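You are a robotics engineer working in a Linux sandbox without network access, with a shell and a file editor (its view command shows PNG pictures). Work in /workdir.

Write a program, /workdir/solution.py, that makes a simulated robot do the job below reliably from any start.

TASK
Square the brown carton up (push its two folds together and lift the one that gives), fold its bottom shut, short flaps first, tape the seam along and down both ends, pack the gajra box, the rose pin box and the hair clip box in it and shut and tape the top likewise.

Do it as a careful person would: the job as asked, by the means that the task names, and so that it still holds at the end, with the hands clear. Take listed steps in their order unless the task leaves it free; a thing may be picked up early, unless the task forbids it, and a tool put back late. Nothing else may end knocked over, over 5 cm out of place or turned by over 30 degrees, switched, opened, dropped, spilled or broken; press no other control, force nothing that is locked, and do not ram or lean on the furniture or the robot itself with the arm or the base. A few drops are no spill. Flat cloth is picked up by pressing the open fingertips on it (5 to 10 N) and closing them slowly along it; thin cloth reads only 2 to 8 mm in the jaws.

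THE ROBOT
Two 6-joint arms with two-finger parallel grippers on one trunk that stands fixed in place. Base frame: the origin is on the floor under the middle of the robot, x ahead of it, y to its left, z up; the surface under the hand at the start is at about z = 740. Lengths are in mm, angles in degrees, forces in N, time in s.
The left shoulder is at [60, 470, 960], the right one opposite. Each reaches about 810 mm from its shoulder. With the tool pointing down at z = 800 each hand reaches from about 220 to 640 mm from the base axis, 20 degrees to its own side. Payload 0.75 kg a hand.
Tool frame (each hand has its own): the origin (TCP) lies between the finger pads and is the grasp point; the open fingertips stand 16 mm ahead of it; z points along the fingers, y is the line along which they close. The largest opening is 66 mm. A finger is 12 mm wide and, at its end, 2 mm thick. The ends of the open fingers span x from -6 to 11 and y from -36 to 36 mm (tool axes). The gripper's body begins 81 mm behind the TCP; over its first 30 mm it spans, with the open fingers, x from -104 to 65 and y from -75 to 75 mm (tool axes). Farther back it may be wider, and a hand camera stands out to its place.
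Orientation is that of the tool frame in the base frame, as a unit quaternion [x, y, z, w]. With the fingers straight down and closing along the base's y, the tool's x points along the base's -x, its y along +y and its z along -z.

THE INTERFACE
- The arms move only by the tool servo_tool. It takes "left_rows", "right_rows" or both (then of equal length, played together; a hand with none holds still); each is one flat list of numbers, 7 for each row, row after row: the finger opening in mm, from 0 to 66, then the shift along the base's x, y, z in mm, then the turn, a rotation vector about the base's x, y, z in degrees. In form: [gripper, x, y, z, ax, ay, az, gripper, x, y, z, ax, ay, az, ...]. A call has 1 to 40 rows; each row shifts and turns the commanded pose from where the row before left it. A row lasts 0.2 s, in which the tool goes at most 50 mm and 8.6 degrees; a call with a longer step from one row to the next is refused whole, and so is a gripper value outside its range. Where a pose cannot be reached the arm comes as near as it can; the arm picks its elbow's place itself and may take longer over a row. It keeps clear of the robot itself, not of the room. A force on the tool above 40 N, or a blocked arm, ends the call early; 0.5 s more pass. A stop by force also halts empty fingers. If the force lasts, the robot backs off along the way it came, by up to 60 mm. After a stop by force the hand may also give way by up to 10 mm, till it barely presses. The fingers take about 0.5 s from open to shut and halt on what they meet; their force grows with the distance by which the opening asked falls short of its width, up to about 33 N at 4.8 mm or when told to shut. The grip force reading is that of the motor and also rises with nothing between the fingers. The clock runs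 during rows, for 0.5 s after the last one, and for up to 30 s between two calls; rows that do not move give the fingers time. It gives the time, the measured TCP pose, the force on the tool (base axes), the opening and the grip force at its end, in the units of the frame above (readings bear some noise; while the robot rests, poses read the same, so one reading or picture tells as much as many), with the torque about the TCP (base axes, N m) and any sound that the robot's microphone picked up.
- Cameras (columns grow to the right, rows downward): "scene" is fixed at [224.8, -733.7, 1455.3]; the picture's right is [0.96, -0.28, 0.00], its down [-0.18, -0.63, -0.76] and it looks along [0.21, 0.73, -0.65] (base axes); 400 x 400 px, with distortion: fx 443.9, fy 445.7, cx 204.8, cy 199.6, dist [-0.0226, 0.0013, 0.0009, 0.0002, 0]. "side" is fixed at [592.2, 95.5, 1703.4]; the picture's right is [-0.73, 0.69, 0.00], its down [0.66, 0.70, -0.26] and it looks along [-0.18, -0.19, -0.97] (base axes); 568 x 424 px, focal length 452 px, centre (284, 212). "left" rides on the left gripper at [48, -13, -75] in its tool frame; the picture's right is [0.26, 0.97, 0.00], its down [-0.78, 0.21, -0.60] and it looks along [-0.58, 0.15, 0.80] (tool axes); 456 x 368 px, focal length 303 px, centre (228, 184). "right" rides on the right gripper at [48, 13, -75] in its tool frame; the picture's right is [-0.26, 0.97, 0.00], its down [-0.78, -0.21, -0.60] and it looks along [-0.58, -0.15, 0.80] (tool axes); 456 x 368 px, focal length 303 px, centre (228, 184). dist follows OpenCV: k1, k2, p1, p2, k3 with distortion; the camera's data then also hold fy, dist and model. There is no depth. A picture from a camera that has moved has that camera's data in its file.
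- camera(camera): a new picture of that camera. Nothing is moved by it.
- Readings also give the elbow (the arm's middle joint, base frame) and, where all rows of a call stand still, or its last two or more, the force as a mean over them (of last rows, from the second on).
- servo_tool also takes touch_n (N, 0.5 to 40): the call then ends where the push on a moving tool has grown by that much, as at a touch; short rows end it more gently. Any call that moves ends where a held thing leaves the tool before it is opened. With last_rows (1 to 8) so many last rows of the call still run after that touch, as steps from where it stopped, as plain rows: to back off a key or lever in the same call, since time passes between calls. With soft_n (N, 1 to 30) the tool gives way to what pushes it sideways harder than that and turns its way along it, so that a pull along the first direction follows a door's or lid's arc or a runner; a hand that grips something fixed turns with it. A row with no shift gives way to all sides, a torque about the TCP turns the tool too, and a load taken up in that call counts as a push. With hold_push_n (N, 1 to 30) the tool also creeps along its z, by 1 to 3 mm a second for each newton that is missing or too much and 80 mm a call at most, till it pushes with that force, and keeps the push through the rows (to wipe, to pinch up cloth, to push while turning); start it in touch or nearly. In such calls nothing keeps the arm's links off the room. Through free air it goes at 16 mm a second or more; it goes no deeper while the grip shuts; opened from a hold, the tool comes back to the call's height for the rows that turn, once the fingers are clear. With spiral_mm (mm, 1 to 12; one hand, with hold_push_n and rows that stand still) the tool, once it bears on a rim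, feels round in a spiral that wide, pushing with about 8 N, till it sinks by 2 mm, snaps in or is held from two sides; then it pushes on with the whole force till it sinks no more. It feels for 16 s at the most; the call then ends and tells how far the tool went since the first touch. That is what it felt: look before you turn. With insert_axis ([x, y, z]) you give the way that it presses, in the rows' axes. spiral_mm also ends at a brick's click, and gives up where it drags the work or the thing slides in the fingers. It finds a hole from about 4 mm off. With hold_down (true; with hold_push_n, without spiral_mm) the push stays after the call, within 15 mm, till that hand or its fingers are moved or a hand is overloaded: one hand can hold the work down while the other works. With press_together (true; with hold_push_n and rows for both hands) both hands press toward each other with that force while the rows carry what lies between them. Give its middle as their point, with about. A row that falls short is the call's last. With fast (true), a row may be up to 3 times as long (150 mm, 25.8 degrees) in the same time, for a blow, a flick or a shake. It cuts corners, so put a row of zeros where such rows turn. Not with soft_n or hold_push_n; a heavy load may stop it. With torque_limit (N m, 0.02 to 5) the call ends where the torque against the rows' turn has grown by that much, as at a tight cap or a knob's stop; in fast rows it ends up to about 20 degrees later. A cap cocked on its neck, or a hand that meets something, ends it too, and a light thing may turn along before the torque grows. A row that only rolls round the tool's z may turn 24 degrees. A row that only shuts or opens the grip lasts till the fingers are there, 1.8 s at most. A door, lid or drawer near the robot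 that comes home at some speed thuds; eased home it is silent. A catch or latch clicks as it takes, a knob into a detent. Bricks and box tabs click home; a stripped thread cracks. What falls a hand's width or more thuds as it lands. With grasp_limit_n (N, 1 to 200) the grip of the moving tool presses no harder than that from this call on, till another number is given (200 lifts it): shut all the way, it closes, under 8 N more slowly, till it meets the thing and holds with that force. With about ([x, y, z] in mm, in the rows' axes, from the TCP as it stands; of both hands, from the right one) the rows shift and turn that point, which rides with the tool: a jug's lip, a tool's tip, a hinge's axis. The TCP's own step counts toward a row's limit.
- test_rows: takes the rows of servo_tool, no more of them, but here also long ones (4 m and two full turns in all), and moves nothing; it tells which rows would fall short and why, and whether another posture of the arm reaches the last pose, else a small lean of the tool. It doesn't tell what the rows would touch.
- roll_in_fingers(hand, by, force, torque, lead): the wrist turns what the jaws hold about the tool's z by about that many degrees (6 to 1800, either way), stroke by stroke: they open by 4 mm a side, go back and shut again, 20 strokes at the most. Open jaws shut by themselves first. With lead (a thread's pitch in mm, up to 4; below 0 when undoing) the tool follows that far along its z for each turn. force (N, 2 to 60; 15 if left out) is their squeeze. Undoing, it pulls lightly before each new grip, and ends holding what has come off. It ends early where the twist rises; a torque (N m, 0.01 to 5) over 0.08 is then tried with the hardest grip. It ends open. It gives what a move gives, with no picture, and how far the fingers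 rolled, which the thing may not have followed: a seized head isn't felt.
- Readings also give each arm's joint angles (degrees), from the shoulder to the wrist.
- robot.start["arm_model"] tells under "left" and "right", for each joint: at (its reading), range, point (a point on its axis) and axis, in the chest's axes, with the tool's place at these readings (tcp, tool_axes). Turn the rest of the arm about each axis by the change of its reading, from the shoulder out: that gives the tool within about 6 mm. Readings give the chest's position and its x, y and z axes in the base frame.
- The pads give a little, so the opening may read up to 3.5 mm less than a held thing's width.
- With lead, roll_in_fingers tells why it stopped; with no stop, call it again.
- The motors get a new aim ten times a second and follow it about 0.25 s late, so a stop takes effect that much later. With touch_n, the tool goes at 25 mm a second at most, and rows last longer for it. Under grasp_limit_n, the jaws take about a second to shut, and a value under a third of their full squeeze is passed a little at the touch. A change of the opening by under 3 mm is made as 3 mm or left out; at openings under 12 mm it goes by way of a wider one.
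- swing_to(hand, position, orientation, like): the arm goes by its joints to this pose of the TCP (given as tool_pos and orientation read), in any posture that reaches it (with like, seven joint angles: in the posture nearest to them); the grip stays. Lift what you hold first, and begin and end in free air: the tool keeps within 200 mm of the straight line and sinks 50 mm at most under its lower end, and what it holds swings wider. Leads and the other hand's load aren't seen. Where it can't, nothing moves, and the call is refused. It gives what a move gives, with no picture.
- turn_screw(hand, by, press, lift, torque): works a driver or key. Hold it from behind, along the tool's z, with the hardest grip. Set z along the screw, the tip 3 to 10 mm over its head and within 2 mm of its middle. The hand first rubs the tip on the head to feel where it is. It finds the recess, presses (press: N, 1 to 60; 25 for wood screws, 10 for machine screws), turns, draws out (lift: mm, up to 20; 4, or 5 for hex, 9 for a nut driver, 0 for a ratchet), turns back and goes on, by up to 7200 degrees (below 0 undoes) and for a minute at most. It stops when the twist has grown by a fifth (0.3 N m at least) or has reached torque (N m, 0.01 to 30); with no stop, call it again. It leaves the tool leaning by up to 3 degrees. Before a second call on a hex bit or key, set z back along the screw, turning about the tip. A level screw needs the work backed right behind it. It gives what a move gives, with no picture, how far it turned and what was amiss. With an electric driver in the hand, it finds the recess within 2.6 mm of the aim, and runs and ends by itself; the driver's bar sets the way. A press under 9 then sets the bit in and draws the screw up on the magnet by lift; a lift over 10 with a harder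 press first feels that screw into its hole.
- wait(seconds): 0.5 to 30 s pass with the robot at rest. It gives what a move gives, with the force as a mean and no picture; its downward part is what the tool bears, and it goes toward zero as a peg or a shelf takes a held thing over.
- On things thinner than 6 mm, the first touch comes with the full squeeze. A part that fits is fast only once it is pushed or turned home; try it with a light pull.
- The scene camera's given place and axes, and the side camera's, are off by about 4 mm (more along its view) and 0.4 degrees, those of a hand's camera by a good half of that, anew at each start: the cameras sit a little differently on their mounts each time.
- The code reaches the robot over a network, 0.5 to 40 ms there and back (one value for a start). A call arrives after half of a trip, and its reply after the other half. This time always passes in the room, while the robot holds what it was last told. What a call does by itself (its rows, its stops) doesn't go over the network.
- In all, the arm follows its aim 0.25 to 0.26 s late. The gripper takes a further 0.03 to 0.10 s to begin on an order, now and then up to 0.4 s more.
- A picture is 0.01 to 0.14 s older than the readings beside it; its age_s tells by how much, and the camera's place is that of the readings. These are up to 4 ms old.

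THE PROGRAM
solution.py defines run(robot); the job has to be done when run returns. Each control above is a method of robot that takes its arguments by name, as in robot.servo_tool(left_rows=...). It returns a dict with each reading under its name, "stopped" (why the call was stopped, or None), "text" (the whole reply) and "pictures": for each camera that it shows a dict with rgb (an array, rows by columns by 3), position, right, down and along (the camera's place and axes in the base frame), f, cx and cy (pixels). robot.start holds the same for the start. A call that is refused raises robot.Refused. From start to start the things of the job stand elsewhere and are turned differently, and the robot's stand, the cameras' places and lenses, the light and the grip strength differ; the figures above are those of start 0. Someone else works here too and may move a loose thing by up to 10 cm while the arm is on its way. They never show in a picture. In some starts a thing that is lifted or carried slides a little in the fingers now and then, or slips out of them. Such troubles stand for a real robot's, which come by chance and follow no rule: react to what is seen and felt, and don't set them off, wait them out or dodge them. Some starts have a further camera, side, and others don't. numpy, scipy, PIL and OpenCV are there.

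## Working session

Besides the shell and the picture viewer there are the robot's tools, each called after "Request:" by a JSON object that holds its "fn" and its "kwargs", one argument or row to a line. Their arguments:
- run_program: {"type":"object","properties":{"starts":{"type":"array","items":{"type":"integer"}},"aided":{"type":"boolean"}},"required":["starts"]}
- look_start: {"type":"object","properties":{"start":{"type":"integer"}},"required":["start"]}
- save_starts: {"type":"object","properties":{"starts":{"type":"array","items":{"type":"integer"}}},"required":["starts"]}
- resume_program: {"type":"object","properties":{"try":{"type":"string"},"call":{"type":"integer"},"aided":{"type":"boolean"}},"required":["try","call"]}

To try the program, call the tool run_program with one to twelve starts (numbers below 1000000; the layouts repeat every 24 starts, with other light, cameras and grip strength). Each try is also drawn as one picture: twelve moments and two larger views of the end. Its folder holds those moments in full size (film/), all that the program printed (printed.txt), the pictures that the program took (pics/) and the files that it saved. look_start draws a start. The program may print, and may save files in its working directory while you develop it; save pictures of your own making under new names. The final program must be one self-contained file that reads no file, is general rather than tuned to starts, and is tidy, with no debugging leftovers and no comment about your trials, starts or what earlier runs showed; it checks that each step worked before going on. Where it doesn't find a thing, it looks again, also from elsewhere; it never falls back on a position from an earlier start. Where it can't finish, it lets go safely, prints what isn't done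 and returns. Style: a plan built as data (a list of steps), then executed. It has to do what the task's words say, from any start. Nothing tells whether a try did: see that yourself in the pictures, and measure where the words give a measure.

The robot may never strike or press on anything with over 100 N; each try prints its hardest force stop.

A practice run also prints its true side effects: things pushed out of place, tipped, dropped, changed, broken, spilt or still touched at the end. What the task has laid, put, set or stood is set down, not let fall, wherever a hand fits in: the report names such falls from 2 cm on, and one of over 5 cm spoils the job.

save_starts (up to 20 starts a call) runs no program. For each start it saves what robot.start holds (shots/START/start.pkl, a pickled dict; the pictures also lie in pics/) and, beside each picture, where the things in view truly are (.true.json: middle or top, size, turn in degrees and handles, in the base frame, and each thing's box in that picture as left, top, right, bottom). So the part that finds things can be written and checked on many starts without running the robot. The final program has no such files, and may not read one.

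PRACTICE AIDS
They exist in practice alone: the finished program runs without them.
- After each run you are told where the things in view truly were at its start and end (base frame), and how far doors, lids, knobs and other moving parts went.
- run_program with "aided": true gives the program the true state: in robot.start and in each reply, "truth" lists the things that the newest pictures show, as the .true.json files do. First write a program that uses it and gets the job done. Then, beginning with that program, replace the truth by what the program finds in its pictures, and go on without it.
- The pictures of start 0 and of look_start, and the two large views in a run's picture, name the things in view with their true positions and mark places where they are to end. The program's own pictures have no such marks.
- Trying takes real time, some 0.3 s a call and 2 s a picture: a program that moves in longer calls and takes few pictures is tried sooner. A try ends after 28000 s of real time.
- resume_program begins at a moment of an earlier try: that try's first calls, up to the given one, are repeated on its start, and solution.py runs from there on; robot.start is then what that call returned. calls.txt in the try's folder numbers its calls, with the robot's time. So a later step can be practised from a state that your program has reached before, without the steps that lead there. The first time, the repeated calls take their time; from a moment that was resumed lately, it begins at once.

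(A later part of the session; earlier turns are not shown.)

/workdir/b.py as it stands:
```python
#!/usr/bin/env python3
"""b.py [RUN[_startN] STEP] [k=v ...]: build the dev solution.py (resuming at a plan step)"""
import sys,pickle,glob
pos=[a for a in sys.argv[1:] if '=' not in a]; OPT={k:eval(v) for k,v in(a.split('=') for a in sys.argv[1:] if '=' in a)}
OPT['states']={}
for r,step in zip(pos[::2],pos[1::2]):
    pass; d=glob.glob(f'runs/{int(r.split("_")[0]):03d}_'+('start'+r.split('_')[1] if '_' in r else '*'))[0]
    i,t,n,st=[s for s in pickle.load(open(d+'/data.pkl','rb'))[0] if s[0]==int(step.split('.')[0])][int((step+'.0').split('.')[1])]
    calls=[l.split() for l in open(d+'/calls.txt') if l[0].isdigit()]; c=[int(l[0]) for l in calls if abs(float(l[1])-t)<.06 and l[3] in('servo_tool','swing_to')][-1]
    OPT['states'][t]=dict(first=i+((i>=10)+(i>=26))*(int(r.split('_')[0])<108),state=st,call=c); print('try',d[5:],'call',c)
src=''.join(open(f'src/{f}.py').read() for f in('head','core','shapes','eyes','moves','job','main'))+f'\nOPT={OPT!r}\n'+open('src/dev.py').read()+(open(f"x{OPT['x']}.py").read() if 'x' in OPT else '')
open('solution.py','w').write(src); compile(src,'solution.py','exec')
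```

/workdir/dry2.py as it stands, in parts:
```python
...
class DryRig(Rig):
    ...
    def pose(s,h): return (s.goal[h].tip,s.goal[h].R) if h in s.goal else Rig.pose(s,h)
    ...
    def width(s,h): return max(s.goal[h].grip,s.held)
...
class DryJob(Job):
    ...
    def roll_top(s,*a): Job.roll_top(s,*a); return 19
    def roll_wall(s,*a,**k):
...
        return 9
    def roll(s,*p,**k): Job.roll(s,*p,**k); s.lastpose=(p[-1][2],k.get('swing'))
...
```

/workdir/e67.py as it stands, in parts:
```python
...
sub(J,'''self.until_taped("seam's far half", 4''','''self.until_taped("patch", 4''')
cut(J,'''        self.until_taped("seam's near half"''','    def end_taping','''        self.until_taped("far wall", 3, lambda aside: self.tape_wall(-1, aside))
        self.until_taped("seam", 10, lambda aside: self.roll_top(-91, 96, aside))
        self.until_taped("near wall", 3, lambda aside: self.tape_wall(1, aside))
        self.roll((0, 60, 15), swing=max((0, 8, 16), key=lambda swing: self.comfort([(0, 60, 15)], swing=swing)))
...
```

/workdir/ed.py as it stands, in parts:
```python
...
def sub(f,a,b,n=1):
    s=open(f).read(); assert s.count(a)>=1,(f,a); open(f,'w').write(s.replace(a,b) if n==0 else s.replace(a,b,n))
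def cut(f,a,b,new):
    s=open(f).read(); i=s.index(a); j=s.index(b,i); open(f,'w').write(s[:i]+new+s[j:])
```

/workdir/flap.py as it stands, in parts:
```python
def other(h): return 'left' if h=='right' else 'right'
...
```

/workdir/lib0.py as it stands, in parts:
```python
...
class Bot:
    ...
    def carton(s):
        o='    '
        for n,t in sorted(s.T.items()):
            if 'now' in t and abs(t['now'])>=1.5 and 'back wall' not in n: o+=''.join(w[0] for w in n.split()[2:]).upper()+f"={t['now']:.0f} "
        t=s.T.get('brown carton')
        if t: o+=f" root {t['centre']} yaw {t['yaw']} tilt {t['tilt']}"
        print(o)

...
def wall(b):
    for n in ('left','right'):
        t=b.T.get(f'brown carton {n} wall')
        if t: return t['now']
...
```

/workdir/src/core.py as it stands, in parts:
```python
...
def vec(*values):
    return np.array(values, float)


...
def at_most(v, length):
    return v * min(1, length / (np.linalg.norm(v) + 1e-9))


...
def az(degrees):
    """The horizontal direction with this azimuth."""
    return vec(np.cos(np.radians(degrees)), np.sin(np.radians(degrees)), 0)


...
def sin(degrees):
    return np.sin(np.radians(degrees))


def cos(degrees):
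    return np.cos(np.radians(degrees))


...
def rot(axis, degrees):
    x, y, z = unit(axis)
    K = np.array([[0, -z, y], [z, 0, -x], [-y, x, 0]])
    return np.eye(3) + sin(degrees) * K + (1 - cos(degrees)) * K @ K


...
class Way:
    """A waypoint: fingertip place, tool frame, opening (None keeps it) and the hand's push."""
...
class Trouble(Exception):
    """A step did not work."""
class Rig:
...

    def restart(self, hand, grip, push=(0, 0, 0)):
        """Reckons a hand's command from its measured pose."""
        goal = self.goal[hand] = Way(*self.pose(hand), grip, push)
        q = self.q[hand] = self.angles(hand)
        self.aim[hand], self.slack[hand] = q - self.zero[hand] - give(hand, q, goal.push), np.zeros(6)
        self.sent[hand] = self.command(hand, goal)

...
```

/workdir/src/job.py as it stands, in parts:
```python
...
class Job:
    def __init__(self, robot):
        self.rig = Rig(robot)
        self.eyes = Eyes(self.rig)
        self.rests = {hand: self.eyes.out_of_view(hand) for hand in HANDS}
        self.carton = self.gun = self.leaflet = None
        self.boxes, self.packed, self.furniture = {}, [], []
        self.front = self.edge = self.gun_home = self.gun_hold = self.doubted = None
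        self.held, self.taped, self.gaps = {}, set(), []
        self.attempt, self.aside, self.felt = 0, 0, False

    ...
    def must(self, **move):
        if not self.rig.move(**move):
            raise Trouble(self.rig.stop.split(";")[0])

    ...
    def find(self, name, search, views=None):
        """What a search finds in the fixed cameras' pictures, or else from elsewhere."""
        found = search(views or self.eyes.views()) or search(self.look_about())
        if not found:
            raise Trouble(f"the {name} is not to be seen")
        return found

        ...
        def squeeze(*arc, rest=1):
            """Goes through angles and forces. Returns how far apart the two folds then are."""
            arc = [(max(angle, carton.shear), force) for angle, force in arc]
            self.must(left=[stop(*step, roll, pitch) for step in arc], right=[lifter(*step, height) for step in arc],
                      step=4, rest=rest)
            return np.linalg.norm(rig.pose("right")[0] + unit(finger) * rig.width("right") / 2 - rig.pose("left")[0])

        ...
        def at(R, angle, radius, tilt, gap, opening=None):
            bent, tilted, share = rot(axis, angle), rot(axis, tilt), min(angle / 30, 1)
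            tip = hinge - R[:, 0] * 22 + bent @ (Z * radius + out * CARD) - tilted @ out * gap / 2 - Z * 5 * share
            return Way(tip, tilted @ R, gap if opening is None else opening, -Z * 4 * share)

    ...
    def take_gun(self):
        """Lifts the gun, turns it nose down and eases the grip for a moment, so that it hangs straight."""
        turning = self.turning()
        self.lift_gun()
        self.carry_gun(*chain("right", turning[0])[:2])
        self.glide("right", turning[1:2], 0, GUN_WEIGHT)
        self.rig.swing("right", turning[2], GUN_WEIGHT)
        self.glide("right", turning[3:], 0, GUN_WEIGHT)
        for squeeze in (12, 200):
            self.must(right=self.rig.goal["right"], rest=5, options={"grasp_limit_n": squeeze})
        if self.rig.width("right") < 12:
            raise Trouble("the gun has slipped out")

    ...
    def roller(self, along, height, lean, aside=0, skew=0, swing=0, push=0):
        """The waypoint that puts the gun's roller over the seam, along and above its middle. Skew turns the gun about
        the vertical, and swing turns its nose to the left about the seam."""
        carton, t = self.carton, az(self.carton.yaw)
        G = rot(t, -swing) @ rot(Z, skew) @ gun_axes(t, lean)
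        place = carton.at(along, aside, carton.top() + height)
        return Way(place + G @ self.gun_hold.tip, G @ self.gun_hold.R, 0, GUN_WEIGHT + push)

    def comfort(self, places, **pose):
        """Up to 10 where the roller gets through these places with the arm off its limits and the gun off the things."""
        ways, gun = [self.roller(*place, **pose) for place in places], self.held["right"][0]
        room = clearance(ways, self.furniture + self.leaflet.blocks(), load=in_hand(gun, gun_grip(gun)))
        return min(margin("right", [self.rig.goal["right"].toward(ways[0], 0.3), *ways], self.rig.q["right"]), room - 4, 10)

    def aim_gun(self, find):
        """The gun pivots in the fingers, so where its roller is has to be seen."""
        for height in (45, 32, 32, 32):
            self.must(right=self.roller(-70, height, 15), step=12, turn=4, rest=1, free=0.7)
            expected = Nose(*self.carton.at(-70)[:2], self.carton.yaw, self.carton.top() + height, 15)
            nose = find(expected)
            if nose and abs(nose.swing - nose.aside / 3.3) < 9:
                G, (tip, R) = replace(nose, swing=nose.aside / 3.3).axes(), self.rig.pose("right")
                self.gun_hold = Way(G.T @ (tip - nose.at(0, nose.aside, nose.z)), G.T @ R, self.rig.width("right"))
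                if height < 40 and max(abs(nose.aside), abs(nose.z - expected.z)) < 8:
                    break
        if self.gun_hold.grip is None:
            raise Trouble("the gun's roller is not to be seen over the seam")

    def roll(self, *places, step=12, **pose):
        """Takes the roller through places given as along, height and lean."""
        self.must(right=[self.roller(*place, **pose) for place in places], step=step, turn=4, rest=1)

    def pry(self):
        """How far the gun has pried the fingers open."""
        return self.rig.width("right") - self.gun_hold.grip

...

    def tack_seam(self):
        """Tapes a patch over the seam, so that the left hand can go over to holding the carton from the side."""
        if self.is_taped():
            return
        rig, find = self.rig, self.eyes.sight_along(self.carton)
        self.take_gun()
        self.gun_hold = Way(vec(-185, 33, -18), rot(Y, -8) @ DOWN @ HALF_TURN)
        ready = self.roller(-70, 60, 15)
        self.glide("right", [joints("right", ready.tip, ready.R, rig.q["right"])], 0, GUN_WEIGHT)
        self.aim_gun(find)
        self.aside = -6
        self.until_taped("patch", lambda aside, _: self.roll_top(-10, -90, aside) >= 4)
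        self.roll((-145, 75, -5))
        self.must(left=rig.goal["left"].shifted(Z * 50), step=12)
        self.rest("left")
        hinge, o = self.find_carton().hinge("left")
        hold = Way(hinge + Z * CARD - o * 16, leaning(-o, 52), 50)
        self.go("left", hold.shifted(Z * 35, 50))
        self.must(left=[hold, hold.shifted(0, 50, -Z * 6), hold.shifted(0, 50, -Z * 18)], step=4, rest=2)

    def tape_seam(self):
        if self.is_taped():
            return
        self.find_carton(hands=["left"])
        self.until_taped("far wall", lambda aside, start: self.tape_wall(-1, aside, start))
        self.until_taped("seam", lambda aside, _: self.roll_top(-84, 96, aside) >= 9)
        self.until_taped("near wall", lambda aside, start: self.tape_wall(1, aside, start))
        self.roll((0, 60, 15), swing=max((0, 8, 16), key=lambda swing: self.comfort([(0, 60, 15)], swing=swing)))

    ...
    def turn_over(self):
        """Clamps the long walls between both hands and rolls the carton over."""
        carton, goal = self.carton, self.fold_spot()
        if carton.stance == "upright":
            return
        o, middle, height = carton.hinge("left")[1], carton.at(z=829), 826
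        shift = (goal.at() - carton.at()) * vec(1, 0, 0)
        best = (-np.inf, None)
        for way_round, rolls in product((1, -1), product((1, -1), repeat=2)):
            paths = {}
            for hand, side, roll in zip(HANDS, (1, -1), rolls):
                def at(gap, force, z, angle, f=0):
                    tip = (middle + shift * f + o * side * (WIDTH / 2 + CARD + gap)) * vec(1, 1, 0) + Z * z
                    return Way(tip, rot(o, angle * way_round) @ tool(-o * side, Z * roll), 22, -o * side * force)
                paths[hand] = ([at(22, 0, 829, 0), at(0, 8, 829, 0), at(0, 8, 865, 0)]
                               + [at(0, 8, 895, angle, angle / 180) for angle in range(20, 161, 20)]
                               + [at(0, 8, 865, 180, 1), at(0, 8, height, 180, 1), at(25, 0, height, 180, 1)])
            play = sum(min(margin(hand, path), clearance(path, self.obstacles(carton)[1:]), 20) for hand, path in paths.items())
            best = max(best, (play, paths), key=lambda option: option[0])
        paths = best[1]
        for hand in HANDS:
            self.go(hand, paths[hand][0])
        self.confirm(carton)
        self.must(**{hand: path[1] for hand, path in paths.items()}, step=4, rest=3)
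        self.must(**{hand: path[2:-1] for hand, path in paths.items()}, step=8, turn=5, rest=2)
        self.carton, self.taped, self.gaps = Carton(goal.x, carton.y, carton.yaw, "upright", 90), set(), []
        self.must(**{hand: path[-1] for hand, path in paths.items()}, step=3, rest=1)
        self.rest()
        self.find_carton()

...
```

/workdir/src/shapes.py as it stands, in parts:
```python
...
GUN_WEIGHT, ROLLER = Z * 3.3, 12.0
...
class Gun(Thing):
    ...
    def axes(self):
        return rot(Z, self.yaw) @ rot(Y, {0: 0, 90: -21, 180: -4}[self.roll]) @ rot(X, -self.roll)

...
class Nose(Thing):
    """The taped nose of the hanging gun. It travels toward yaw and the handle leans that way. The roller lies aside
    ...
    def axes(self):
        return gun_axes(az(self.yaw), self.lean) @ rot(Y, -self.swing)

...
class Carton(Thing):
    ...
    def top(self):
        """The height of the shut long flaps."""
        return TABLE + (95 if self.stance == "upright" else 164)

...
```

```bash
cd /workdir && cat ed.py && cat > e73.py <<'E'
from ed import *
cut(J,'    def roll_wall(','    def tack_seam(','''    def roll_wall(self, end, aside, rips):
        """Presses the roller on a short wall, just below its edge, and draws it down until the tape has unrolled so
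        often. The gun gives way by prying the fingers open, which a twist of the hand makes up for.
        Returns how often the tape unrolled, or None where the roller climbed the edge."""
        rig, out, offset = self.rig, az(self.carton.yaw) * end, np.zeros(3)
        lever, strength = np.linalg.norm(self.gun_hold.tip[:2]), rig.squeeze("right")
        poses = product((54, 60, 66, 72), (0, -6, 6, -12, 12)) if end > 0 else product((-12, -20, -28, -36), (9,))
        lean, swing = max(poses, key=lambda pose: abs(pose[0]) / 6 - abs(pose[1]) / 8 + self.comfort(
            [(end * 136, 36, pose[0]), (end * 136, -48, pose[0]), (end * 110, -48, pose[0])], swing=pose[1]))

        def press(along, height, force):
            """Returns whether the roller is still on the wall."""
            way = self.roller(end * along, height, lean, aside, swing=swing, push=-out * force)
            moment = GUN_WEIGHT[2] * (lever - 110) * sin(lean - 8) + force * lever * cos(abs(lean - 10) + 9)
            twist = np.clip(1.05 * moment / strength - 14, np.interp(self.pry(), (0.3, 2, 7), (0, 8, 17)), 23)
            twisted = Way(way.tip + offset, rot(np.cross(Z, out), twist) @ way.R, 0, way.push)
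            self.must(right=twisted, step=6, turn=3, rest=1)
            miss = rig.pose("right")[0] - way.tip
            offset[:] = at_most(offset - 0.7 * (miss - out * (miss @ out)), 12)
            return miss @ out > -24 and miss[2] < 9

        self.roll((end * 136, 36, lean), (end * 136, self.start, lean), aside=aside, swing=swing)
        press(124, self.start, 0)
        rig.heard, self.felt, height, force, on_wall = "", False, self.start, 0, True
        while on_wall and not rig.rips() and force < 7 and self.pry() < 2 + 1.5 * rips:
            height, force = height - 0.5, force + max(0.5, 0.3 * (6 - force))
            on_wall = press(116, height, force)
        while on_wall and 0 < rig.rips() < rips and height > self.start - 44:
            height, force = height - 6, max(force + (0.25 if self.pry() < 3 else 0.1), 4.4)
            on_wall = press(116, height, force)
        self.roll((end * 136, height, lean), (end * 136, 36, lean), step=8, aside=aside, swing=swing)
        return rig.rips() if on_wall else None

    def tape_wall(self, end, aside):
        """Tapes over an edge and down the wall. On the far one, it goes back to the edge to go on from there."""
        for attempt in range(3):
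            if not self.felt and not self.roll_top(end * 66, end * 88, aside):
                return False
            rips = self.roll_wall(end, aside - 5 * end, 3)
            if rips is None:
                self.start = max(self.start - 8, -30)
            elif rips < 3:
                self.start = min(self.start + 2 * rips, -3)
                return False
            else:
                if "seam" not in self.taped:
                    self.roll_wall(end, aside - 5 * end, 1)
                return True
        return False

    def drift(self):
        """How far the gun tends to stray to the right as it works: a weak grip lets it swing back, a strong one not."""
        return np.interp(self.rig.squeeze("right"), (22, 26, 30), (9, 4, -3.5))

    def until_taped(self, part, stroke):
        """Repeats a stroke until it works, more to one side or the other."""
        self.start = -9
        for aside in self.aside + vec(0, 10, -12, 25, -27) * np.copysign(1, self.drift() - 1):
            if part not in self.taped and stroke(aside):
                self.aside, self.taped = aside, self.taped | {part}
        if part not in self.taped:
            raise Trouble(f"the tape does not stick to the {part}")

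''')
sub(J,'lambda aside, _: self.roll_top(-10, -90, aside) >= 4)\n','lambda aside: self.roll_top(-10, -90, aside) >= 4)\n        self.aside += self.drift()\n')
sub(J,'lambda aside, start: self.tape_wall(-1, aside, start)','lambda aside: self.tape_wall(-1, aside)')
sub(J,'lambda aside, start: self.tape_wall(1, aside, start)','lambda aside: self.tape_wall(1, aside)')
sub(J,'lambda aside, _: self.roll_top(-84','lambda aside: self.roll_top(-84')
sub(J,'self.attempt, self.aside, self.felt = 0, 0, False','self.attempt, self.aside, self.start, self.felt = 0, 0, 0, False')
sub(J,'        self.aside = -6\n','        self.aside, self.felt = -6, False\n')
sub(J,'''        if self.rig.width("right") < 12:
            raise Trouble("the gun has slipped out")''','''        if self.rig.width("right") < 18.3:
            raise Trouble("the gun has slipped in the fingers")''')
cut(J,'        for height in (45, 32, 32, 32):','    def roll(self','''        for height in (45, 34, 42, 30, 38):
            self.must(right=self.roller(-70, height, 15), step=12, turn=4, rest=1, free=0.7)
            expected = Nose(*self.carton.at(-70)[:2], self.carton.yaw, self.carton.top() + height, 15)
            nose = find(expected)
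            if nose and abs(nose.swing - nose.aside / 3.3) < 9 and abs(nose.z - expected.z) < 22:
                G, (tip, R) = replace(nose, swing=nose.aside / 3.3).axes(), self.rig.pose("right")
                self.gun_hold = Way(G.T @ (tip - nose.at(0, nose.aside, nose.z)), G.T @ R, self.rig.width("right"))
                if height < 45 and max(abs(nose.aside), abs(nose.z - expected.z)) < 8:
                    return
        raise Trouble("the gun's roller is not to be seen over the seam")

''')
sub(C,'    def restart(self','''    def squeeze(self, hand):
        return max(self.reading[hand + "_finger_force"], 1)

    def restart(self''')
sub(J,'([at(22, 0, 829, 0), at(0, 8, 829, 0)','([at(32, 0, 829, 0), at(0, 8, 829, 0)')
E
python3 e73.py && sed -n 1,200p dry2.py | grep -n "finger_force\|grip_width\|rip" | cut -c1-200; grep -n "def route" -A32 src/moves.py
```

```text
H,C,S,E,M,J,D=['src/%s.py'%n for n in('head','core','shapes','eyes','moves','job','dev')]
def sub(f,a,b,n=1):
    s=open(f).read(); assert s.count(a)>=1,(f,a); open(f,'w').write(s.replace(a,b) if n==0 else s.replace(a,b,n))
def cut(f,a,b,new):
    s=open(f).read(); i=s.index(a); j=s.index(b,i); open(f,'w').write(s[:i]+new+s[j:])
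15:    def width(s,h): return max(s.goal[h].grip,s.held)
23:            fr=[f for f in traceback.extract_stack() if f.name not in('must','move','go','glide','rest','shift','grip','pinch','release','back_off','roll')][-1]
28:    def swing(s,h,q,push=0): s.q[h]=q; s.goal[h]=Way(*chain(h,q)[:2],s.goal[h].grip)
51:        s.rig.rips=lambda:1; Job.roll_wall(s,*a,**k); s.rig.rips=lambda:19
63:    T=lay.layout(n); job=JOB=DryJob(Bot(n)); job.rig=job.eyes.rig=DryRig(job.rig.robot); job.rig.rips=lambda:19
43:def route(hand, first, last, blocks, opening, load=None):
44-    """Postures to pass between two postures so as to keep clear of the blocks."""
45-    def lifted(q, height):
46-        tip, R = chain(hand, q)[:2]
47-        return joints(hand, tip + Z * height, R, q)
48-
49-    def room(path):
50-        return clearance([Way(*chain(hand, q)[:2]) for q in path], blocks, opening, load)
51-
52-    enough, best = min(25, room([first, last]) - 3), (-np.inf, [first, last])
53-    for up, over, back in sorted(product((0, 50, 110, 180), (0, 50, 110, 180), (0, 15, 35)),
54-                                 key=lambda option: option[0] + option[1] + 6 * option[2]):
55-        a, b = lifted(first, up), lifted(last, over)
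56-        stops = [first, a, (a + b) / 2 - vec(0, back, 0, 0, 0, 0), b, last]
57-        if all(np.all(np.abs(q - stop)[3:] < 45) and q[4] < max(122, stop[4] + 1) for q, stop in ((a, first), (b, last))):
58-            best = max(best, (room(joint_path(hand, stops)), stops), key=lambda option: option[0])
59-        if best[0] >= enough:
60-            break
61-    return best[1]
62-
63-
64-def touch_down(way):
65-    """Waypoints that ease a hand down onto something hard and then build up its push."""
66-    return ([way.shifted(Z * height, way.grip) for height in range(15, -1, -3)]
67-            + [way.shifted(0, way.grip, way.push * share) for share in (0.3, 0.65, 1)])
68-
69-
70-def viewpoint(hand, target, R, distance):
71-    """The waypoint from which a hand's camera has a place in the middle of its picture."""
72-    return Way(target - R @ (SIGHT[hand] * distance + LENS[hand]), R, 66)
73-
74-
75-def box_grip(box, tilt=0, along=0, side=0, depth=20):
```

```bash
cd /workdir && sed -i '15a\    def squeeze(s,h): return 22' dry2.py && sed -n 40,75p dry2.py | cut -c1-220; OMP_NUM_THREADS=1 timeout 500 ./dry2.py 0 3 14 21 2>&1 | tail -30 | cut -c1-250
```

```text
    def look_at_wall(s,side,turn):
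        for t in (turn,-50 if side=='far' else 50):
            r=Job.look_at_wall(s,side,t)
            if not r or V: NOTE.append(f"{side} {s.rig.q['right'] if r else None} {(s.rig.goal['right'].R@SIGHT['right']*100)}")
        return []
    def find_flaps(s): return s.carton
    def take_box(s,h,n,c): s.rig.held=BOXES[n][1]; return Job.take_box(s,h,n,c)
    def find_carton(s,*k,**ch):
        if s.carton.stance=='lying' and s.carton.shear==55: s.carton.shear=OPT.get('sh',48)
        return s.carton
    def roll_top(s,*a): Job.roll_top(s,*a); return 19
    def roll_wall(s,*a,**k):
        s.rig.rips=lambda:1; Job.roll_wall(s,*a,**k); s.rig.rips=lambda:19
        if OPT.get('w') and not k: NOTE.append(str(s.lastpose))
        return 9
    def roll(s,*p,**k): Job.roll(s,*p,**k); s.lastpose=(p[-1][2],k.get('swing'))
    def calibrate(s):
        near = sorted(s.boxes.values(), key=lambda box: box.x)[:2]
        targets = {"left": (near[0].at() + near[1].at() + s.carton.at(-120)) / 3, "right": s.carton.at(-30)}
        for h in HANDS: s.look_round(h,targets[h])
    def pull_closer(s,b):
        Job.pull_closer(s,b); NOTE.append('pull'); b.x,b.y,_=s.rig.lastmove
def dry(n):
    global JOB
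    T=lay.layout(n); job=JOB=DryJob(Bot(n)); job.rig=job.eyes.rig=DryRig(job.rig.robot); job.rig.rips=lambda:19
    job.eyes.close_look=lambda h,t:t; job.eyes.views=lambda:[]; job.eyes.view=lambda c:None; job.eyes.sight_along=lambda c:(lambda n:replace(n,swing=OPT.get('sw',0)*(n.z>c.top()+40),aside=3.3*OPT.get('sw',0)*(n.z>c.top()
    job.front,job.edge,lx,ly=TAB[n]; job.leaflet=Leaflet(lx,ly,0)
    for b in BOXES: job.boxes[b]=Box(*T[b]['centre'][:2],T[b]['yaw'],b,BOXES[b])
    g=T.get('red tape gun'); job.gun=Gun(*g['centre'][:2],g['yaw']) if g else Gun(job.front+200,job.edge-690,2)
    t=T['brown carton left wall']; u=np.cross(Z,-vec(*t['axis'])); c=vec(*t['pivot'])-u*30; job.carton=Carton(c[0],c[1],wrap(azimuth(u)+90,180)-90)
    job.furniture=[Block((job.front+400,job.edge-600,TABLE-50),np.eye(3),(800,1200,100)),Block((20,0,780),np.eye(3),(320,1200,120))]
    job.rest()
    t0=time.time(); out=[]
    for i,(step,*args) in list(enumerate(s for _,st in PLAN for s in st))[1:OPT.get('last',99)+1]:
        NOTE.clear(); t1=time.time()
        try: getattr(job,step.__name__)(*args)
L3 (10s) 18 turn_over:l route -5
L0 (11s) 3 pull
L21 (9s) 
L14 (10s) 
```

```bash
cd /workdir && sed -n 17,34p dry2.py | cut -c1-260; (OMP_NUM_THREADS=1 timeout 500 ./dry2.py 1 2 4 5 6 7 8 9 10 11 & OMP_NUM_THREADS=1 timeout 500 ./dry2.py 12 13 15 16 17 18 19 20 22 23; wait) 2>&1 | grep -v "s) $" | cut -c1-250; ./b.py cap=6 cap1=4
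```

```text
    def force(s,h): return -s.goal[h].push
    def move(s,step=30,turn=6,rest=0,free=False,options=None,**paths):
        for h,ws in paths.items():
            ws=ws if isinstance(ws,list) else [ws]; m=margin(h,[s.goal[h]]+ws,s.q[h]); q0=s.q[h]
            for w in s.subdivide({h:ws},step,turn): s.command(h,w[h]); last=w[h]
            s.goal[h]=last
            if not free: s.lastmove=last.tip
            fr=[f for f in traceback.extract_stack() if f.name not in('must','move','go','glide','rest','shift','grip','pinch','release','back_off','roll')][-1]
            if m<OPT.get('m',0): NOTE.append(f'{fr.name}:{h[0]}{"~" if free else ""}{m:.0f}'+(f' {q0}->{s.q[h]}' if V else ''))
            c=clearance(ws,JOB.obstacles(JOB.carton,*JOB.boxes.values(),JOB.gun)[1:],66)
            if c<0: NOTE.append(f'{fr.name}:{h[0]} hits {c:.0f}')
        return True
    def swing(s,h,q,push=0): s.q[h]=q; s.goal[h]=Way(*chain(h,q)[:2],s.goal[h].grip)
_route=route
def route(hand,first,last,blocks,opening,load=None):
    st=_route(hand,first,last,blocks,opening,load); c=clearance([Way(*chain(hand,q)[:2]) for q in joint_path(hand,st)],blocks,opening,load)
    if c<0: NOTE.append(f'{[f for f in traceback.extract_stack() if f.name not in("route","go","rest")][-1].name}:{hand[0]} route {c:.0f}')
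    return st
L13 (17s) 18 turn_over:l route -8
L15 (18s) 3 pull, pull | 21 pack:r~-4 | 23 pack:r~-4 | 25 pack:r~-4
L5 (22s) 3 pull, pull | 18 turn_over:l route -2
L17 (15s) 3 pull | 21 pack:r~-4 | 23 pack:r~-4 | 25 pack:r~-4
L6 (17s) 21 pack:r~-4 | 23 pack:r~-4 | 25 pack:r~-4
L20 (16s) 21 pack:r~-4 | 25 pack:r~-4
L10 (16s) 3 pull
```

```bash
cd /workdir && sed -i 's/:{hand\[0\]} route {c:.0f}.)$/:{hand[0]} route {c:.0f} {[(b.centre.round() if hasattr(b,"centre") else i) for i,b in enumerate(blocks) if clearance([Way(*chain(hand,q)[:2]) for q in joint_path(hand,st)],[b],opening,load)<0]} {first.round()} {last.round()}'"'"')/' dry2.py && OMP_NUM_THREADS=1 ./dry2.py 3 13 5 last=18 | cut -c1-300; sed -n 1,42p src/moves.py
```

```text
L13 (4s) 18 turn_over:l route -8 [array([318., 163., 758.])] [ 20. -22. 112.   0.  90.   0.] [ 41.  51. 105. 127.  75. -71.]
L3 (4s) 18 turn_over:l route -5 [array([299., 128., 758.])] [ 20. -22. 112.   0.  90.   0.] [ 42.  50. 107. 128.  76. -72.]
L5 (6s) 3 pull, pull | 18 turn_over:l route -2 [array([325.,  86., 758.])] [-20. -22. 112.   0.  90.   0.] [ 46.  54.  96. 130.  70. -67.]

# ---------------------------------------------------------------- planning free moves


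def clearance(ways, blocks, opening=None, load=None):
    """The least distance of a hand, and of the points it carries, from some blocks."""
    points = []
    for way in ways:
        opening = opening if way.grip is None else way.grip
        local = hand_points(opening or 0) if load is None else np.r_[hand_points(opening or 0), load]
        points.append(way.tip + local @ way.R.T)
    return min([block.distance(np.concatenate(points)).min() for block in blocks], default=np.inf)


def ease(hand, ways, blocks):
    """Up to 24 for a path that keeps off the arm's limits and the blocks; 0 where it cannot be taken."""
    room = min(clearance(densely(ways), blocks), 12)
    play = min(margin(hand, ways), 12) if room > 0 else 0
    return room + play if play > 0 else 0


def choose(hand, options, blocks=()):
    """Of (cost, waypoints, result) options, the result that is easiest for its cost."""
    best = (-np.inf, None)
    for cost, ways, result in sorted(options, key=lambda option: option[0]):
        if 24 - cost <= best[0]:
            break
        value = ease(hand, ways, blocks)
        if value and value - cost > best[0]:
            best = (value - cost, result)
    return best[1]


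def joint_path(hand, stops):
    """Joint angles in small steps through these postures."""
    path = []
    for a, b in zip(stops, stops[1:]):
        count = 1 + int(np.abs((b - a) / vec(4, 5, 5, 7, 7, 7)).max())
        path += [a + (b - a) * t for t in np.arange(1, count + 1) / count]
    return path
```

```bash
cd /workdir && cat > e74.py <<'E'
from ed import *
sub(J,'for way_round, rolls in product((1, -1), product((1, -1), repeat=2)):','for way_round, rolls, off in product((1, -1), product((1, -1), repeat=2), (32, 20)):')
sub(J,'([at(32, 0, 829, 0)','([at(off, 0, 829, 0)')
sub(J,'best = max(best, (play, paths), key','best = max(best, (play + off / 2, paths), key')
E
python3 e74.py && OMP_NUM_THREADS=1 ./dry2.py 3 13 5 0 last=18 | cut -c1-300; ./b.py cap=6 cap1=4
```

```text
L13 (4s) 18 turn_over:l route -0 [array([318., 163., 758.])] [ 20. -22. 112.   0.  90.   0.] [ 43.  51. 104. 128.  74. -70.]
L3 (5s) 
L0 (5s) 3 pull
L5 (6s) 3 pull, pull
```

Request:
{"fn": "run_program", "kwargs": {
  "starts": [62,64,69,76,72,71,77,78,79,80,81,82],
  "aided": true
}}

```text
start 62: the program ran to its end; ended at 2000 s after 955 calls; force stops 0; side effects: none; picture: runs/128_start62/film.png
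truly, at the start (base frame, mm): brown carton middle [397.0, -129.0, 742.0], turned -90.0 degrees; gajra box middle [297.0, 59.0, 758.0], turned 108.0 degrees; brown carton inside top [358.0, -129.0, 813.0], turned -90.0 degrees; rose pin box middle [520.0, 185.0, 755.0], turned 10.0 degrees; hair clip box middle [429.0, 52.0, 757.0], turned -49.0 degrees; brown carton left bottom flap middle [320.0, -99.0, 748.0], turned to 0.0 degrees (shut 90.0, open 0.0); brown carton front bottom flap middle [316.0, -129.0, 742.0], turned to 0.0 degrees (shut 90.0, open 0.0); brown carton back bottom flap middle [315.0, -269.0, 751.0], turned to 0.0 degrees (shut 90.0, open 0.0); brown carton left wall middle [397.0, -99.0, 748.0], turned to 2.0 degrees (shut 90.0, open 0.0); brown carton back wall middle [396.0, -269.0, 751.0], turned to 178.0 degrees (shut 90.0, open 0.0); brown carton right bottom flap middle [319.0, -299.0, 744.0], turned to -0.0 degrees (shut 90.0, open 0.0); brown carton right wall middle [396.0, -300.0, 744.0], turned to 2.0 degrees (shut 90.0, open 0.0); brown carton left top flap middle [475.0, -100.0, 748.0], turned to 0.0 degrees (shut 90.0, open 0.0); brown carton front top flap middle [478.0, -130.0, 742.0], turned to 0.0 degrees (shut 90.0, open 0.0); brown carton back top flap middle [478.0, -270.0, 751.0], turned to 0.0 degrees (shut 90.0, open 0.0); brown carton right top flap middle [473.0, -300.0, 744.0], turned to -0.0 degrees (shut 90.0, open 0.0)
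truly, at the end (base frame, mm): brown carton middle [341.0, -81.0, 787.0], turned 164.0 degrees; red tape gun middle [421.0, -470.0, 769.0], turned 15.0 degrees; brown carton front top flap middle [351.0, -46.0, 833.0], turned to 90.0 degrees (shut 90.0, open 0.0); brown carton back top flap middle [370.0, 23.0, 833.0], turned to 90.3 degrees (shut 90.0, open 0.0); brown carton back wall middle [379.0, 58.0, 787.0], turned to 90.4 degrees (shut 90.0, open 0.0); brown carton left top flap middle [424.0, -30.0, 829.0], turned to 90.0 degrees (shut 90.0, open 0.0); silk kerchief middle [413.0, -691.0, 765.0], its own corners [[305.0, -710.0, 804.0], [325.0, -595.0, 740.0], [553.0, -729.0, 741.0], [463.0, -815.0, 776.0]], 27% lying open; brown carton right top flap middle [297.0, 6.0, 829.0], turned to 90.0 degrees (shut 90.0, open 0.0)
truly, parts that move: brown carton left bottom flap turns from 90 (shut) to 0 (open) degrees: 0 at the start, -0.2 to 133.2 on the way, 89.7 at the end; brown carton front bottom flap turns from 90 (shut) to 0 (open) degrees: 0 at the start, 0 to 90.4 on the way, 89.9 at the end; brown carton back bottom flap turns from 90 (shut) to 0 (open) degrees: 0 at the start, -0.1 to 90.4 on the way, 89.9 at the end; brown carton left wall turns from 90 (shut) to 0 (open) degrees: 2 at the start, 2 to 135 on the way, 89.6 at the end; brown carton back wall turns from 90 (shut) to 0 (open) degrees: 178 at the start, 45 to 178 on the way, 90.4 at the end; brown carton right bottom flap turns from 90 (shut) to 0 (open) degrees: -0 at the start, -0 to 135 on the way, 89.7 at the end; brown carton right wall turns from 90 (shut) to 0 (open) degrees: 2 at the start, 2 to 135 on the way, 89.6 at the end; brown carton left top flap turns from 90 (shut) to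 0 (open) degrees: 0 at the start, 0 to 127.1 on the way, 90 at the end

start 64: the program ran to its end; ended at 1765 s after 809 calls; force stops 0; side effects: none; picture: runs/128_start64/film.png
truly, at the start (base frame, mm): brown carton middle [371.0, -51.0, 742.0], turned -93.0 degrees; gajra box middle [387.0, 113.0, 758.0], turned -167.0 degrees; brown carton inside top [332.0, -49.0, 813.0], turned -93.0 degrees; rose pin box middle [387.0, 213.0, 755.0], turned -17.0 degrees; hair clip box middle [512.0, 115.0, 757.0], turned 71.0 degrees; brown carton back wall middle [365.0, -191.0, 751.0], turned to 178.0 degrees (shut 90.0, open 0.0); brown carton back bottom flap middle [284.0, -187.0, 751.0], turned to 0.0 degrees (shut 90.0, open 0.0); brown carton front bottom flap middle [290.0, -47.0, 742.0], turned to 0.0 degrees (shut 90.0, open 0.0); brown carton left wall middle [373.0, -21.0, 748.0], turned to 2.0 degrees (shut 90.0, open 0.0); brown carton left bottom flap middle [295.0, -17.0, 748.0], turned to 0.0 degrees (shut 90.0, open 0.0); brown carton right bottom flap middle [286.0, -217.0, 744.0], turned to -0.0 degrees (shut 90.0, open 0.0); brown carton right wall middle [363.0, -221.0, 744.0], turned to 2.0 degrees (shut 90.0, open 0.0); brown carton back top flap middle [446.0, -195.0, 751.0], turned to 0.0 degrees (shut 90.0, open 0.0); brown carton front top flap middle [452.0, -55.0, 742.0], turned to 0.0 degrees (shut 90.0, open 0.0); brown carton left top flap middle [450.0, -25.0, 748.0], turned to 0.0 degrees (shut 90.0, open 0.0); brown carton right top flap middle [441.0, -225.0, 744.0], turned to -0.0 degrees (shut 90.0, open 0.0)
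truly, at the end (base frame, mm): brown carton middle [353.0, -87.0, 787.0], turned 161.0 degrees; silk kerchief middle [413.0, -641.0, 765.0], its own corners [[305.0, -660.0, 804.0], [325.0, -545.0, 740.0], [553.0, -679.0, 741.0], [463.0, -765.0, 776.0]], 27% lying open; red tape gun middle [427.0, -399.0, 769.0], turned 18.0 degrees; brown carton back top flap middle [385.0, 16.0, 833.0], turned to 90.3 degrees (shut 90.0, open 0.0); brown carton back wall middle [397.0, 50.0, 787.0], turned to 91.7 degrees (shut 90.0, open 0.0); brown carton right top flap middle [313.0, 4.0, 829.0], turned to 90.0 degrees (shut 90.0, open 0.0)
truly, parts that move: brown carton back wall turns from 90 (shut) to 0 (open) degrees: 178 at the start, 45 to 178 on the way, 91.7 at the end; brown carton back bottom flap turns from 90 (shut) to 0 (open) degrees: 0 at the start, 0 to 90.4 on the way, 90 at the end; brown carton front bottom flap turns from 90 (shut) to 0 (open) degrees: 0 at the start, 0 to 90.4 on the way, 90 at the end; brown carton left wall turns from 90 (shut) to 0 (open) degrees: 2 at the start, 2 to 135 on the way, 88.3 at the end; brown carton left bottom flap turns from 90 (shut) to 0 (open) degrees: 0 at the start, -0.3 to 134.6 on the way, 89.7 at the end; brown carton right bottom flap turns from 90 (shut) to 0 (open) degrees: -0 at the start, -0.2 to 134.2 on the way, 89.8 at the end; brown carton right wall turns from 90 (shut) to 0 (open) degrees: 2 at the start, 2 to 135 on the way, 88.3 at the end; brown carton back top flap turns from 90 (shut) to 0 (open) degrees: 0 at the start, -113.7 to 90.3 on the way, 90.3 at the end

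start 69: the program ran to its end; ended at 1271 s after 641 calls; force stops 0; side effects: carton back bottom is still touched; tape gun is still touched; picture: runs/128_start69/film.png
truly, at the start (base frame, mm): gajra box middle [314.0, 191.0, 758.0], turned 104.0 degrees; brown carton inside top [394.0, -38.0, 813.0], turned -90.0 degrees; rose pin box middle [456.0, 182.0, 755.0], turned -82.0 degrees; hair clip box middle [554.0, 157.0, 757.0], turned -74.0 degrees; brown carton left bottom flap middle [357.0, -8.0, 748.0], turned to 0.0 degrees (shut 90.0, open 0.0); brown carton front bottom flap middle [353.0, -38.0, 742.0], turned to 0.0 degrees (shut 90.0, open 0.0); brown carton left wall middle [434.0, -9.0, 748.0], turned to 2.0 degrees (shut 90.0, open 0.0); brown carton back bottom flap middle [352.0, -178.0, 751.0], turned to 0.0 degrees (shut 90.0, open 0.0); brown carton back wall middle [433.0, -179.0, 751.0], turned to 178.0 degrees (shut 90.0, open 0.0); brown carton right bottom flap middle [355.0, -208.0, 744.0], turned to -0.0 degrees (shut 90.0, open 0.0); brown carton left top flap middle [511.0, -9.0, 748.0], turned to 0.0 degrees (shut 90.0, open 0.0); brown carton right wall middle [433.0, -209.0, 744.0], turned to 2.0 degrees (shut 90.0, open 0.0); brown carton front top flap middle [515.0, -39.0, 742.0], turned to 0.0 degrees (shut 90.0, open 0.0); brown carton back top flap middle [514.0, -179.0, 751.0], turned to 0.0 degrees (shut 90.0, open 0.0); brown carton right top flap middle [510.0, -209.0, 744.0], turned to -0.0 degrees (shut 90.0, open 0.0); carton leaflet middle [711.0, -65.0, 873.0], turned -90.0 degrees
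truly, at the end (base frame, mm): brown carton middle [333.0, -71.0, 856.0], turned -21.0 degrees; gajra box middle [334.0, 237.0, 758.0], turned 0.0 degrees; brown carton inside top [359.0, -4.0, 896.0], turned -21.0 degrees; rose pin box middle [473.0, 235.0, 755.0], turned 180.0 degrees; brown carton back bottom flap middle [377.0, 27.0, 902.0], turned to 90.3 degrees (shut 90.0, open 0.0); brown carton back wall middle [390.0, 61.0, 856.0], turned to 92.3 degrees (shut 90.0, open 0.0); brown carton right bottom flap middle [424.0, -28.0, 898.0], turned to 90.0 degrees (shut 90.0, open 0.0); red tape gun middle [606.0, -109.0, 1003.0], turned 152.0 degrees; brown carton left bottom flap middle [300.0, 18.0, 898.0], turned to 90.0 degrees (shut 90.0, open 0.0); brown carton front bottom flap middle [346.0, -38.0, 902.0], turned to 90.3 degrees (shut 90.0, open 0.0); brown carton right wall middle [457.0, -42.0, 856.0], turned to 87.7 degrees (shut 90.0, open 0.0); brown carton left wall middle [267.0, 32.0, 856.0], turned to 87.7 degrees (shut 90.0, open 0.0); brown carton back top flap middle [390.0, 60.0, 775.0], turned to 0.1 degrees (shut 90.0, open 0.0); brown carton right top flap middle [456.0, -43.0, 779.0], turned to 0.0 degrees (shut 90.0, open 0.0); brown carton left top flap middle [267.0, 32.0, 779.0], turned to -0.1 degrees (shut 90.0, open 0.0); brown carton front top flap middle [333.0, -71.0, 775.0], turned to 0.1 degrees (shut 90.0, open 0.0)
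truly, parts that move: brown carton left bottom flap turns from 90 (shut) to 0 (open) degrees: 0 at the start, 0 to 132.9 on the way, 90 at the end; brown carton front bottom flap turns from 90 (shut) to 0 (open) degrees: 0 at the start, -0.1 to 90.4 on the way, 90.3 at the end; brown carton left wall turns from 90 (shut) to 0 (open) degrees: 2 at the start, 2 to 135 on the way, 87.7 at the end; brown carton back bottom flap turns from 90 (shut) to 0 (open) degrees: 0 at the start, 0 to 90.4 on the way, 90.3 at the end; brown carton back wall turns from 90 (shut) to 0 (open) degrees: 178 at the start, 45 to 178 on the way, 92.3 at the end; brown carton right bottom flap turns from 90 (shut) to 0 (open) degrees: -0 at the start, -0 to 134.7 on the way, 90 at the end; brown carton left top flap turns from 90 (shut) to 0 (open) degrees: 0 at the start, -0.1 to 0 on the way, -0.1 at the end; brown carton right wall turns from 90 (shut) to 0 (open) degrees: 2 at the start, 2 to 135 on the way, 87.7 at the end

start 76: the program ran to its end; ended at 1713 s after 763 calls; force stops 0; side effects: none; picture: runs/128_start76/film.png
truly, at the start (base frame, mm): brown carton middle [439.0, -140.0, 742.0], turned -88.0 degrees; gajra box middle [303.0, 68.0, 758.0], turned 88.0 degrees; brown carton inside top [400.0, -141.0, 813.0], turned -88.0 degrees; rose pin box middle [416.0, 136.0, 755.0], turned -105.0 degrees; hair clip box middle [506.0, 98.0, 757.0], turned -107.0 degrees; brown carton front bottom flap middle [358.0, -143.0, 742.0], turned to 0.0 degrees (shut 90.0, open 0.0); brown carton left bottom flap middle [361.0, -113.0, 748.0], turned to 0.0 degrees (shut 90.0, open 0.0); brown carton back bottom flap middle [364.0, -283.0, 751.0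], turned to 0.0 degrees (shut 90.0, open 0.0); brown carton left wall middle [438.0, -110.0, 748.0], turned to 2.0 degrees (shut 90.0, open 0.0); brown carton back wall middle [445.0, -280.0, 751.0], turned to 178.0 degrees (shut 90.0, open 0.0); brown carton right bottom flap middle [369.0, -313.0, 744.0], turned to -0.0 degrees (shut 90.0, open 0.0); brown carton right wall middle [446.0, -310.0, 744.0], turned to 2.0 degrees (shut 90.0, open 0.0); brown carton left top flap middle [515.0, -106.0, 748.0], turned to 0.0 degrees (shut 90.0, open 0.0); brown carton front top flap middle [520.0, -136.0, 742.0], turned to 0.0 degrees (shut 90.0, open 0.0); brown carton back top flap middle [526.0, -276.0, 751.0], turned to -0.0 degrees (shut 90.0, open 0.0); brown carton right top flap middle [523.0, -306.0, 744.0], turned to -0.0 degrees (shut 90.0, open 0.0)
truly, at the end (base frame, mm): brown carton middle [346.0, -89.0, 787.0], turned 160.0 degrees; silk kerchief middle [413.0, -691.0, 765.0], its own corners [[305.0, -710.0, 804.0], [325.0, -595.0, 740.0], [553.0, -729.0, 741.0], [463.0, -815.0, 776.0]], 27% lying open; red tape gun middle [438.0, -506.0, 769.0], turned 3.0 degrees; brown carton back top flap middle [382.0, 13.0, 833.0], turned to 90.3 degrees (shut 90.0, open 0.0); brown carton back wall middle [394.0, 46.0, 787.0], turned to 90.1 degrees (shut 90.0, open 0.0); brown carton right top flap middle [307.0, 1.0, 829.0], turned to 90.0 degrees (shut 90.0, open 0.0)
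truly, parts that move: brown carton front bottom flap turns from 90 (shut) to 0 (open) degrees: 0 at the start, -0.5 to 90.4 on the way, 89.9 at the end; brown carton left bottom flap turns from 90 (shut) to 0 (open) degrees: 0 at the start, -0.1 to 138.8 on the way, 89.7 at the end; brown carton back bottom flap turns from 90 (shut) to 0 (open) degrees: 0 at the start, -1.3 to 90.4 on the way, 90 at the end; brown carton left wall turns from 90 (shut) to 0 (open) degrees: 2 at the start, 2 to 135 on the way, 89.9 at the end; brown carton back wall turns from 90 (shut) to 0 (open) degrees: 178 at the start, 45 to 178 on the way, 90.1 at the end; brown carton right bottom flap turns from 90 (shut) to 0 (open) degrees: -0 at the start, -0 to 138.3 on the way, 89.7 at the end; brown carton right wall turns from 90 (shut) to 0 (open) degrees: 2 at the start, 2 to 135 on the way, 89.9 at the end; brown carton left top flap turns from 90 (shut) to 0 (open) degrees: 0 at the start, 0 to 129.1 on the way, 90 at the end

start 72: the program ran to its end; ended at 1358 s after 615 calls; force stops 0; side effects: none; picture: runs/128_start72/film.png
truly, at the start (base frame, mm): gajra box middle [310.0, 107.0, 758.0], turned 60.0 degrees; brown carton inside top [397.0, -149.0, 813.0], turned -125.0 degrees; rose pin box middle [439.0, 51.0, 755.0], turned -34.0 degrees; hair clip box middle [628.0, 142.0, 757.0], turned -115.0 degrees; brown carton back wall middle [349.0, -286.0, 751.0], turned to 178.0 degrees (shut 90.0, open 0.0); brown carton back bottom flap middle [283.0, -239.0, 751.0], turned to 0.0 degrees (shut 90.0, open 0.0); brown carton front bottom flap middle [363.0, -125.0, 742.0], turned to 0.0 degrees (shut 90.0, open 0.0); brown carton left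 wall middle [447.0, -147.0, 748.0], turned to 2.0 degrees (shut 90.0, open 0.0); brown carton left bottom flap middle [384.0, -103.0, 748.0], turned to 0.0 degrees (shut 90.0, open 0.0); brown carton right wall middle [332.0, -311.0, 744.0], turned to 2.0 degrees (shut 90.0, open 0.0); brown carton right bottom flap middle [269.0, -266.0, 744.0], turned to -0.0 degrees (shut 90.0, open 0.0); brown carton back top flap middle [416.0, -333.0, 751.0], turned to 0.0 degrees (shut 90.0, open 0.0); brown carton front top flap middle [496.0, -219.0, 742.0], turned to 0.0 degrees (shut 90.0, open 0.0); brown carton left top flap middle [510.0, -192.0, 748.0], turned to 0.0 degrees (shut 90.0, open 0.0); brown carton right top flap middle [395.0, -355.0, 744.0], turned to -0.0 degrees (shut 90.0, open 0.0); red tape gun middle [417.0, -457.0, 769.0], turned 11.0 degrees
truly, at the end (base frame, mm): brown carton middle [353.0, -84.0, 787.0], turned 163.0 degrees; red tape gun middle [439.0, -465.0, 769.0], turned 9.0 degrees; silk kerchief middle [413.0, -691.0, 765.0], its own corners [[305.0, -710.0, 804.0], [325.0, -595.0, 740.0], [553.0, -729.0, 741.0], [463.0, -815.0, 776.0]], 27% lying open; brown carton back top flap middle [381.0, 20.0, 833.0], turned to 90.3 degrees (shut 90.0, open 0.0); brown carton back wall middle [392.0, 54.0, 787.0], turned to 91.7 degrees (shut 90.0, open 0.0); brown carton right top flap middle [309.0, 5.0, 829.0], turned to 90.0 degrees (shut 90.0, open 0.0)
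truly, parts that move: brown carton back wall turns from 90 (shut) to 0 (open) degrees: 178 at the start, 45 to 178 on the way, 91.7 at the end; brown carton back bottom flap turns from 90 (shut) to 0 (open) degrees: 0 at the start, -0.2 to 90.4 on the way, 90 at the end; brown carton front bottom flap turns from 90 (shut) to 0 (open) degrees: 0 at the start, 0 to 90.4 on the way, 90 at the end; brown carton left wall turns from 90 (shut) to 0 (open) degrees: 2 at the start, 2 to 135 on the way, 88.3 at the end; brown carton left bottom flap turns from 90 (shut) to 0 (open) degrees: 0 at the start, -0.4 to 132.9 on the way, 89.7 at the end; brown carton right wall turns from 90 (shut) to 0 (open) degrees: 2 at the start, 2 to 135 on the way, 88.3 at the end; brown carton right bottom flap turns from 90 (shut) to 0 (open) degrees: -0 at the start, -0 to 133 on the way, 89.7 at the end; brown carton back top flap turns from 90 (shut) to 0 (open) degrees: 0 at the start, -112.5 to 90.4 on the way, 90.3 at the end

start 71: the program ran to its end; ended at 1534 s after 708 calls; force stops 0; side effects: none; picture: runs/128_start71/film.png
truly, at the start (base frame, mm): brown carton middle [468.0, -66.0, 742.0], turned -102.0 degrees; gajra box middle [343.0, 144.0, 758.0], turned 130.0 degrees; brown carton inside top [430.0, -57.0, 813.0], turned -102.0 degrees; rose pin box middle [463.0, 199.0, 755.0], turned -84.0 degrees; hair clip box middle [646.0, 166.0, 757.0], turned 138.0 degrees; brown carton back bottom flap middle [359.0, -185.0, 751.0], turned to 0.0 degrees (shut 90.0, open 0.0); brown carton right bottom flap middle [357.0, -216.0, 744.0], turned to -0.0 degrees (shut 90.0, open 0.0); brown carton front bottom flap middle [389.0, -49.0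, 742.0], turned to 0.0 degrees (shut 90.0, open 0.0); brown carton left bottom flap middle [399.0, -20.0, 748.0], turned to 0.0 degrees (shut 90.0, open 0.0); brown carton back wall middle [439.0, -203.0, 751.0], turned to 178.0 degrees (shut 90.0, open 0.0); brown carton right wall middle [432.0, -232.0, 744.0], turned to 2.0 degrees (shut 90.0, open 0.0); brown carton left wall middle [475.0, -36.0, 748.0], turned to 2.0 degrees (shut 90.0, open 0.0); brown carton back top flap middle [518.0, -220.0, 751.0], turned to 0.0 degrees (shut 90.0, open 0.0); brown carton right top flap middle [508.0, -248.0, 744.0], turned to -0.0 degrees (shut 90.0, open 0.0); brown carton front top flap middle [548.0, -83.0, 742.0], turned to 0.0 degrees (shut 90.0, open 0.0); brown carton left top flap middle [550.0, -53.0, 748.0], turned to 0.0 degrees (shut 90.0, open 0.0)
truly, at the end (base frame, mm): brown carton middle [360.0, -87.0, 787.0], turned 163.0 degrees; red tape gun middle [454.0, -463.0, 769.0], turned -12.0 degrees; brown carton front top flap middle [371.0, -53.0, 833.0], turned to 90.2 degrees (shut 90.0, open 0.0); silk kerchief middle [463.0, -641.0, 765.0], its own corners [[355.0, -660.0, 804.0], [375.0, -545.0, 740.0], [603.0, -679.0, 741.0], [513.0, -765.0, 776.0]], 27% lying open; brown carton left top flap middle [444.0, -39.0, 829.0], turned to 90.0 degrees (shut 90.0, open 0.0); brown carton back top flap middle [391.0, 16.0, 833.0], turned to 90.3 degrees (shut 90.0, open 0.0); brown carton back wall middle [402.0, 50.0, 787.0], turned to 90.7 degrees (shut 90.0, open 0.0)
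truly, parts that move: brown carton back bottom flap turns from 90 (shut) to 0 (open) degrees: 0 at the start, -1.9 to 90.4 on the way, 90 at the end; brown carton right bottom flap turns from 90 (shut) to 0 (open) degrees: -0 at the start, -0 to 135.2 on the way, 89.7 at the end; brown carton front bottom flap turns from 90 (shut) to 0 (open) degrees: 0 at the start, -0.3 to 90.4 on the way, 90 at the end; brown carton left bottom flap turns from 90 (shut) to 0 (open) degrees: 0 at the start, 0 to 136.2 on the way, 89.7 at the end; brown carton back wall turns from 90 (shut) to 0 (open) degrees: 178 at the start, 45 to 178 on the way, 90.7 at the end; brown carton right wall turns from 90 (shut) to 0 (open) degrees: 2 at the start, 2 to 135 on the way, 89.3 at the end; brown carton left wall turns from 90 (shut) to 0 (open) degrees: 2 at the start, 2 to 135 on the way, 89.3 at the end; brown carton back top flap turns from 90 (shut) to 0 (open) degrees: 0 at the start, -114.6 to 90.4 on the way, 90.3 at the end

start 77: the program ran to its end; ended at 1360 s after 644 calls; force stops 0; side effects: carton back bottom is still touched; tape gun is still touched; picture: runs/128_start77/film.png
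truly, at the start (base frame, mm): brown carton middle [443.0, -216.0, 742.0], turned -90.0 degrees; gajra box middle [353.0, 4.0, 758.0], turned -86.0 degrees; brown carton inside top [403.0, -216.0, 813.0], turned -90.0 degrees; rose pin box middle [453.0, 4.0, 755.0], turned -95.0 degrees; hair clip box middle [595.0, -95.0, 757.0], turned 84.0 degrees; brown carton back bottom flap middle [362.0, -356.0, 751.0], turned to 0.0 degrees (shut 90.0, open 0.0); brown carton back wall middle [443.0, -356.0, 751.0], turned to 178.0 degrees (shut 90.0, open 0.0); brown carton back top flap middle [524.0, -356.0, 751.0], turned to 0.0 degrees (shut 90.0, open 0.0); brown carton front bottom flap middle [362.0, -216.0, 742.0], turned to 0.0 degrees (shut 90.0, open 0.0); red tape gun middle [462.0, -587.0, 769.0], turned 2.0 degrees; brown carton left bottom flap middle [366.0, -186.0, 748.0], turned to 0.0 degrees (shut 90.0, open 0.0); brown carton left wall middle [443.0, -186.0, 748.0], turned to 2.0 degrees (shut 90.0, open 0.0); brown carton front top flap middle [524.0, -216.0, 742.0], turned to 0.0 degrees (shut 90.0, open 0.0); brown carton left top flap middle [520.0, -186.0, 748.0], turned to 0.0 degrees (shut 90.0, open 0.0); carton leaflet middle [742.0, -286.0, 873.0], turned -90.0 degrees
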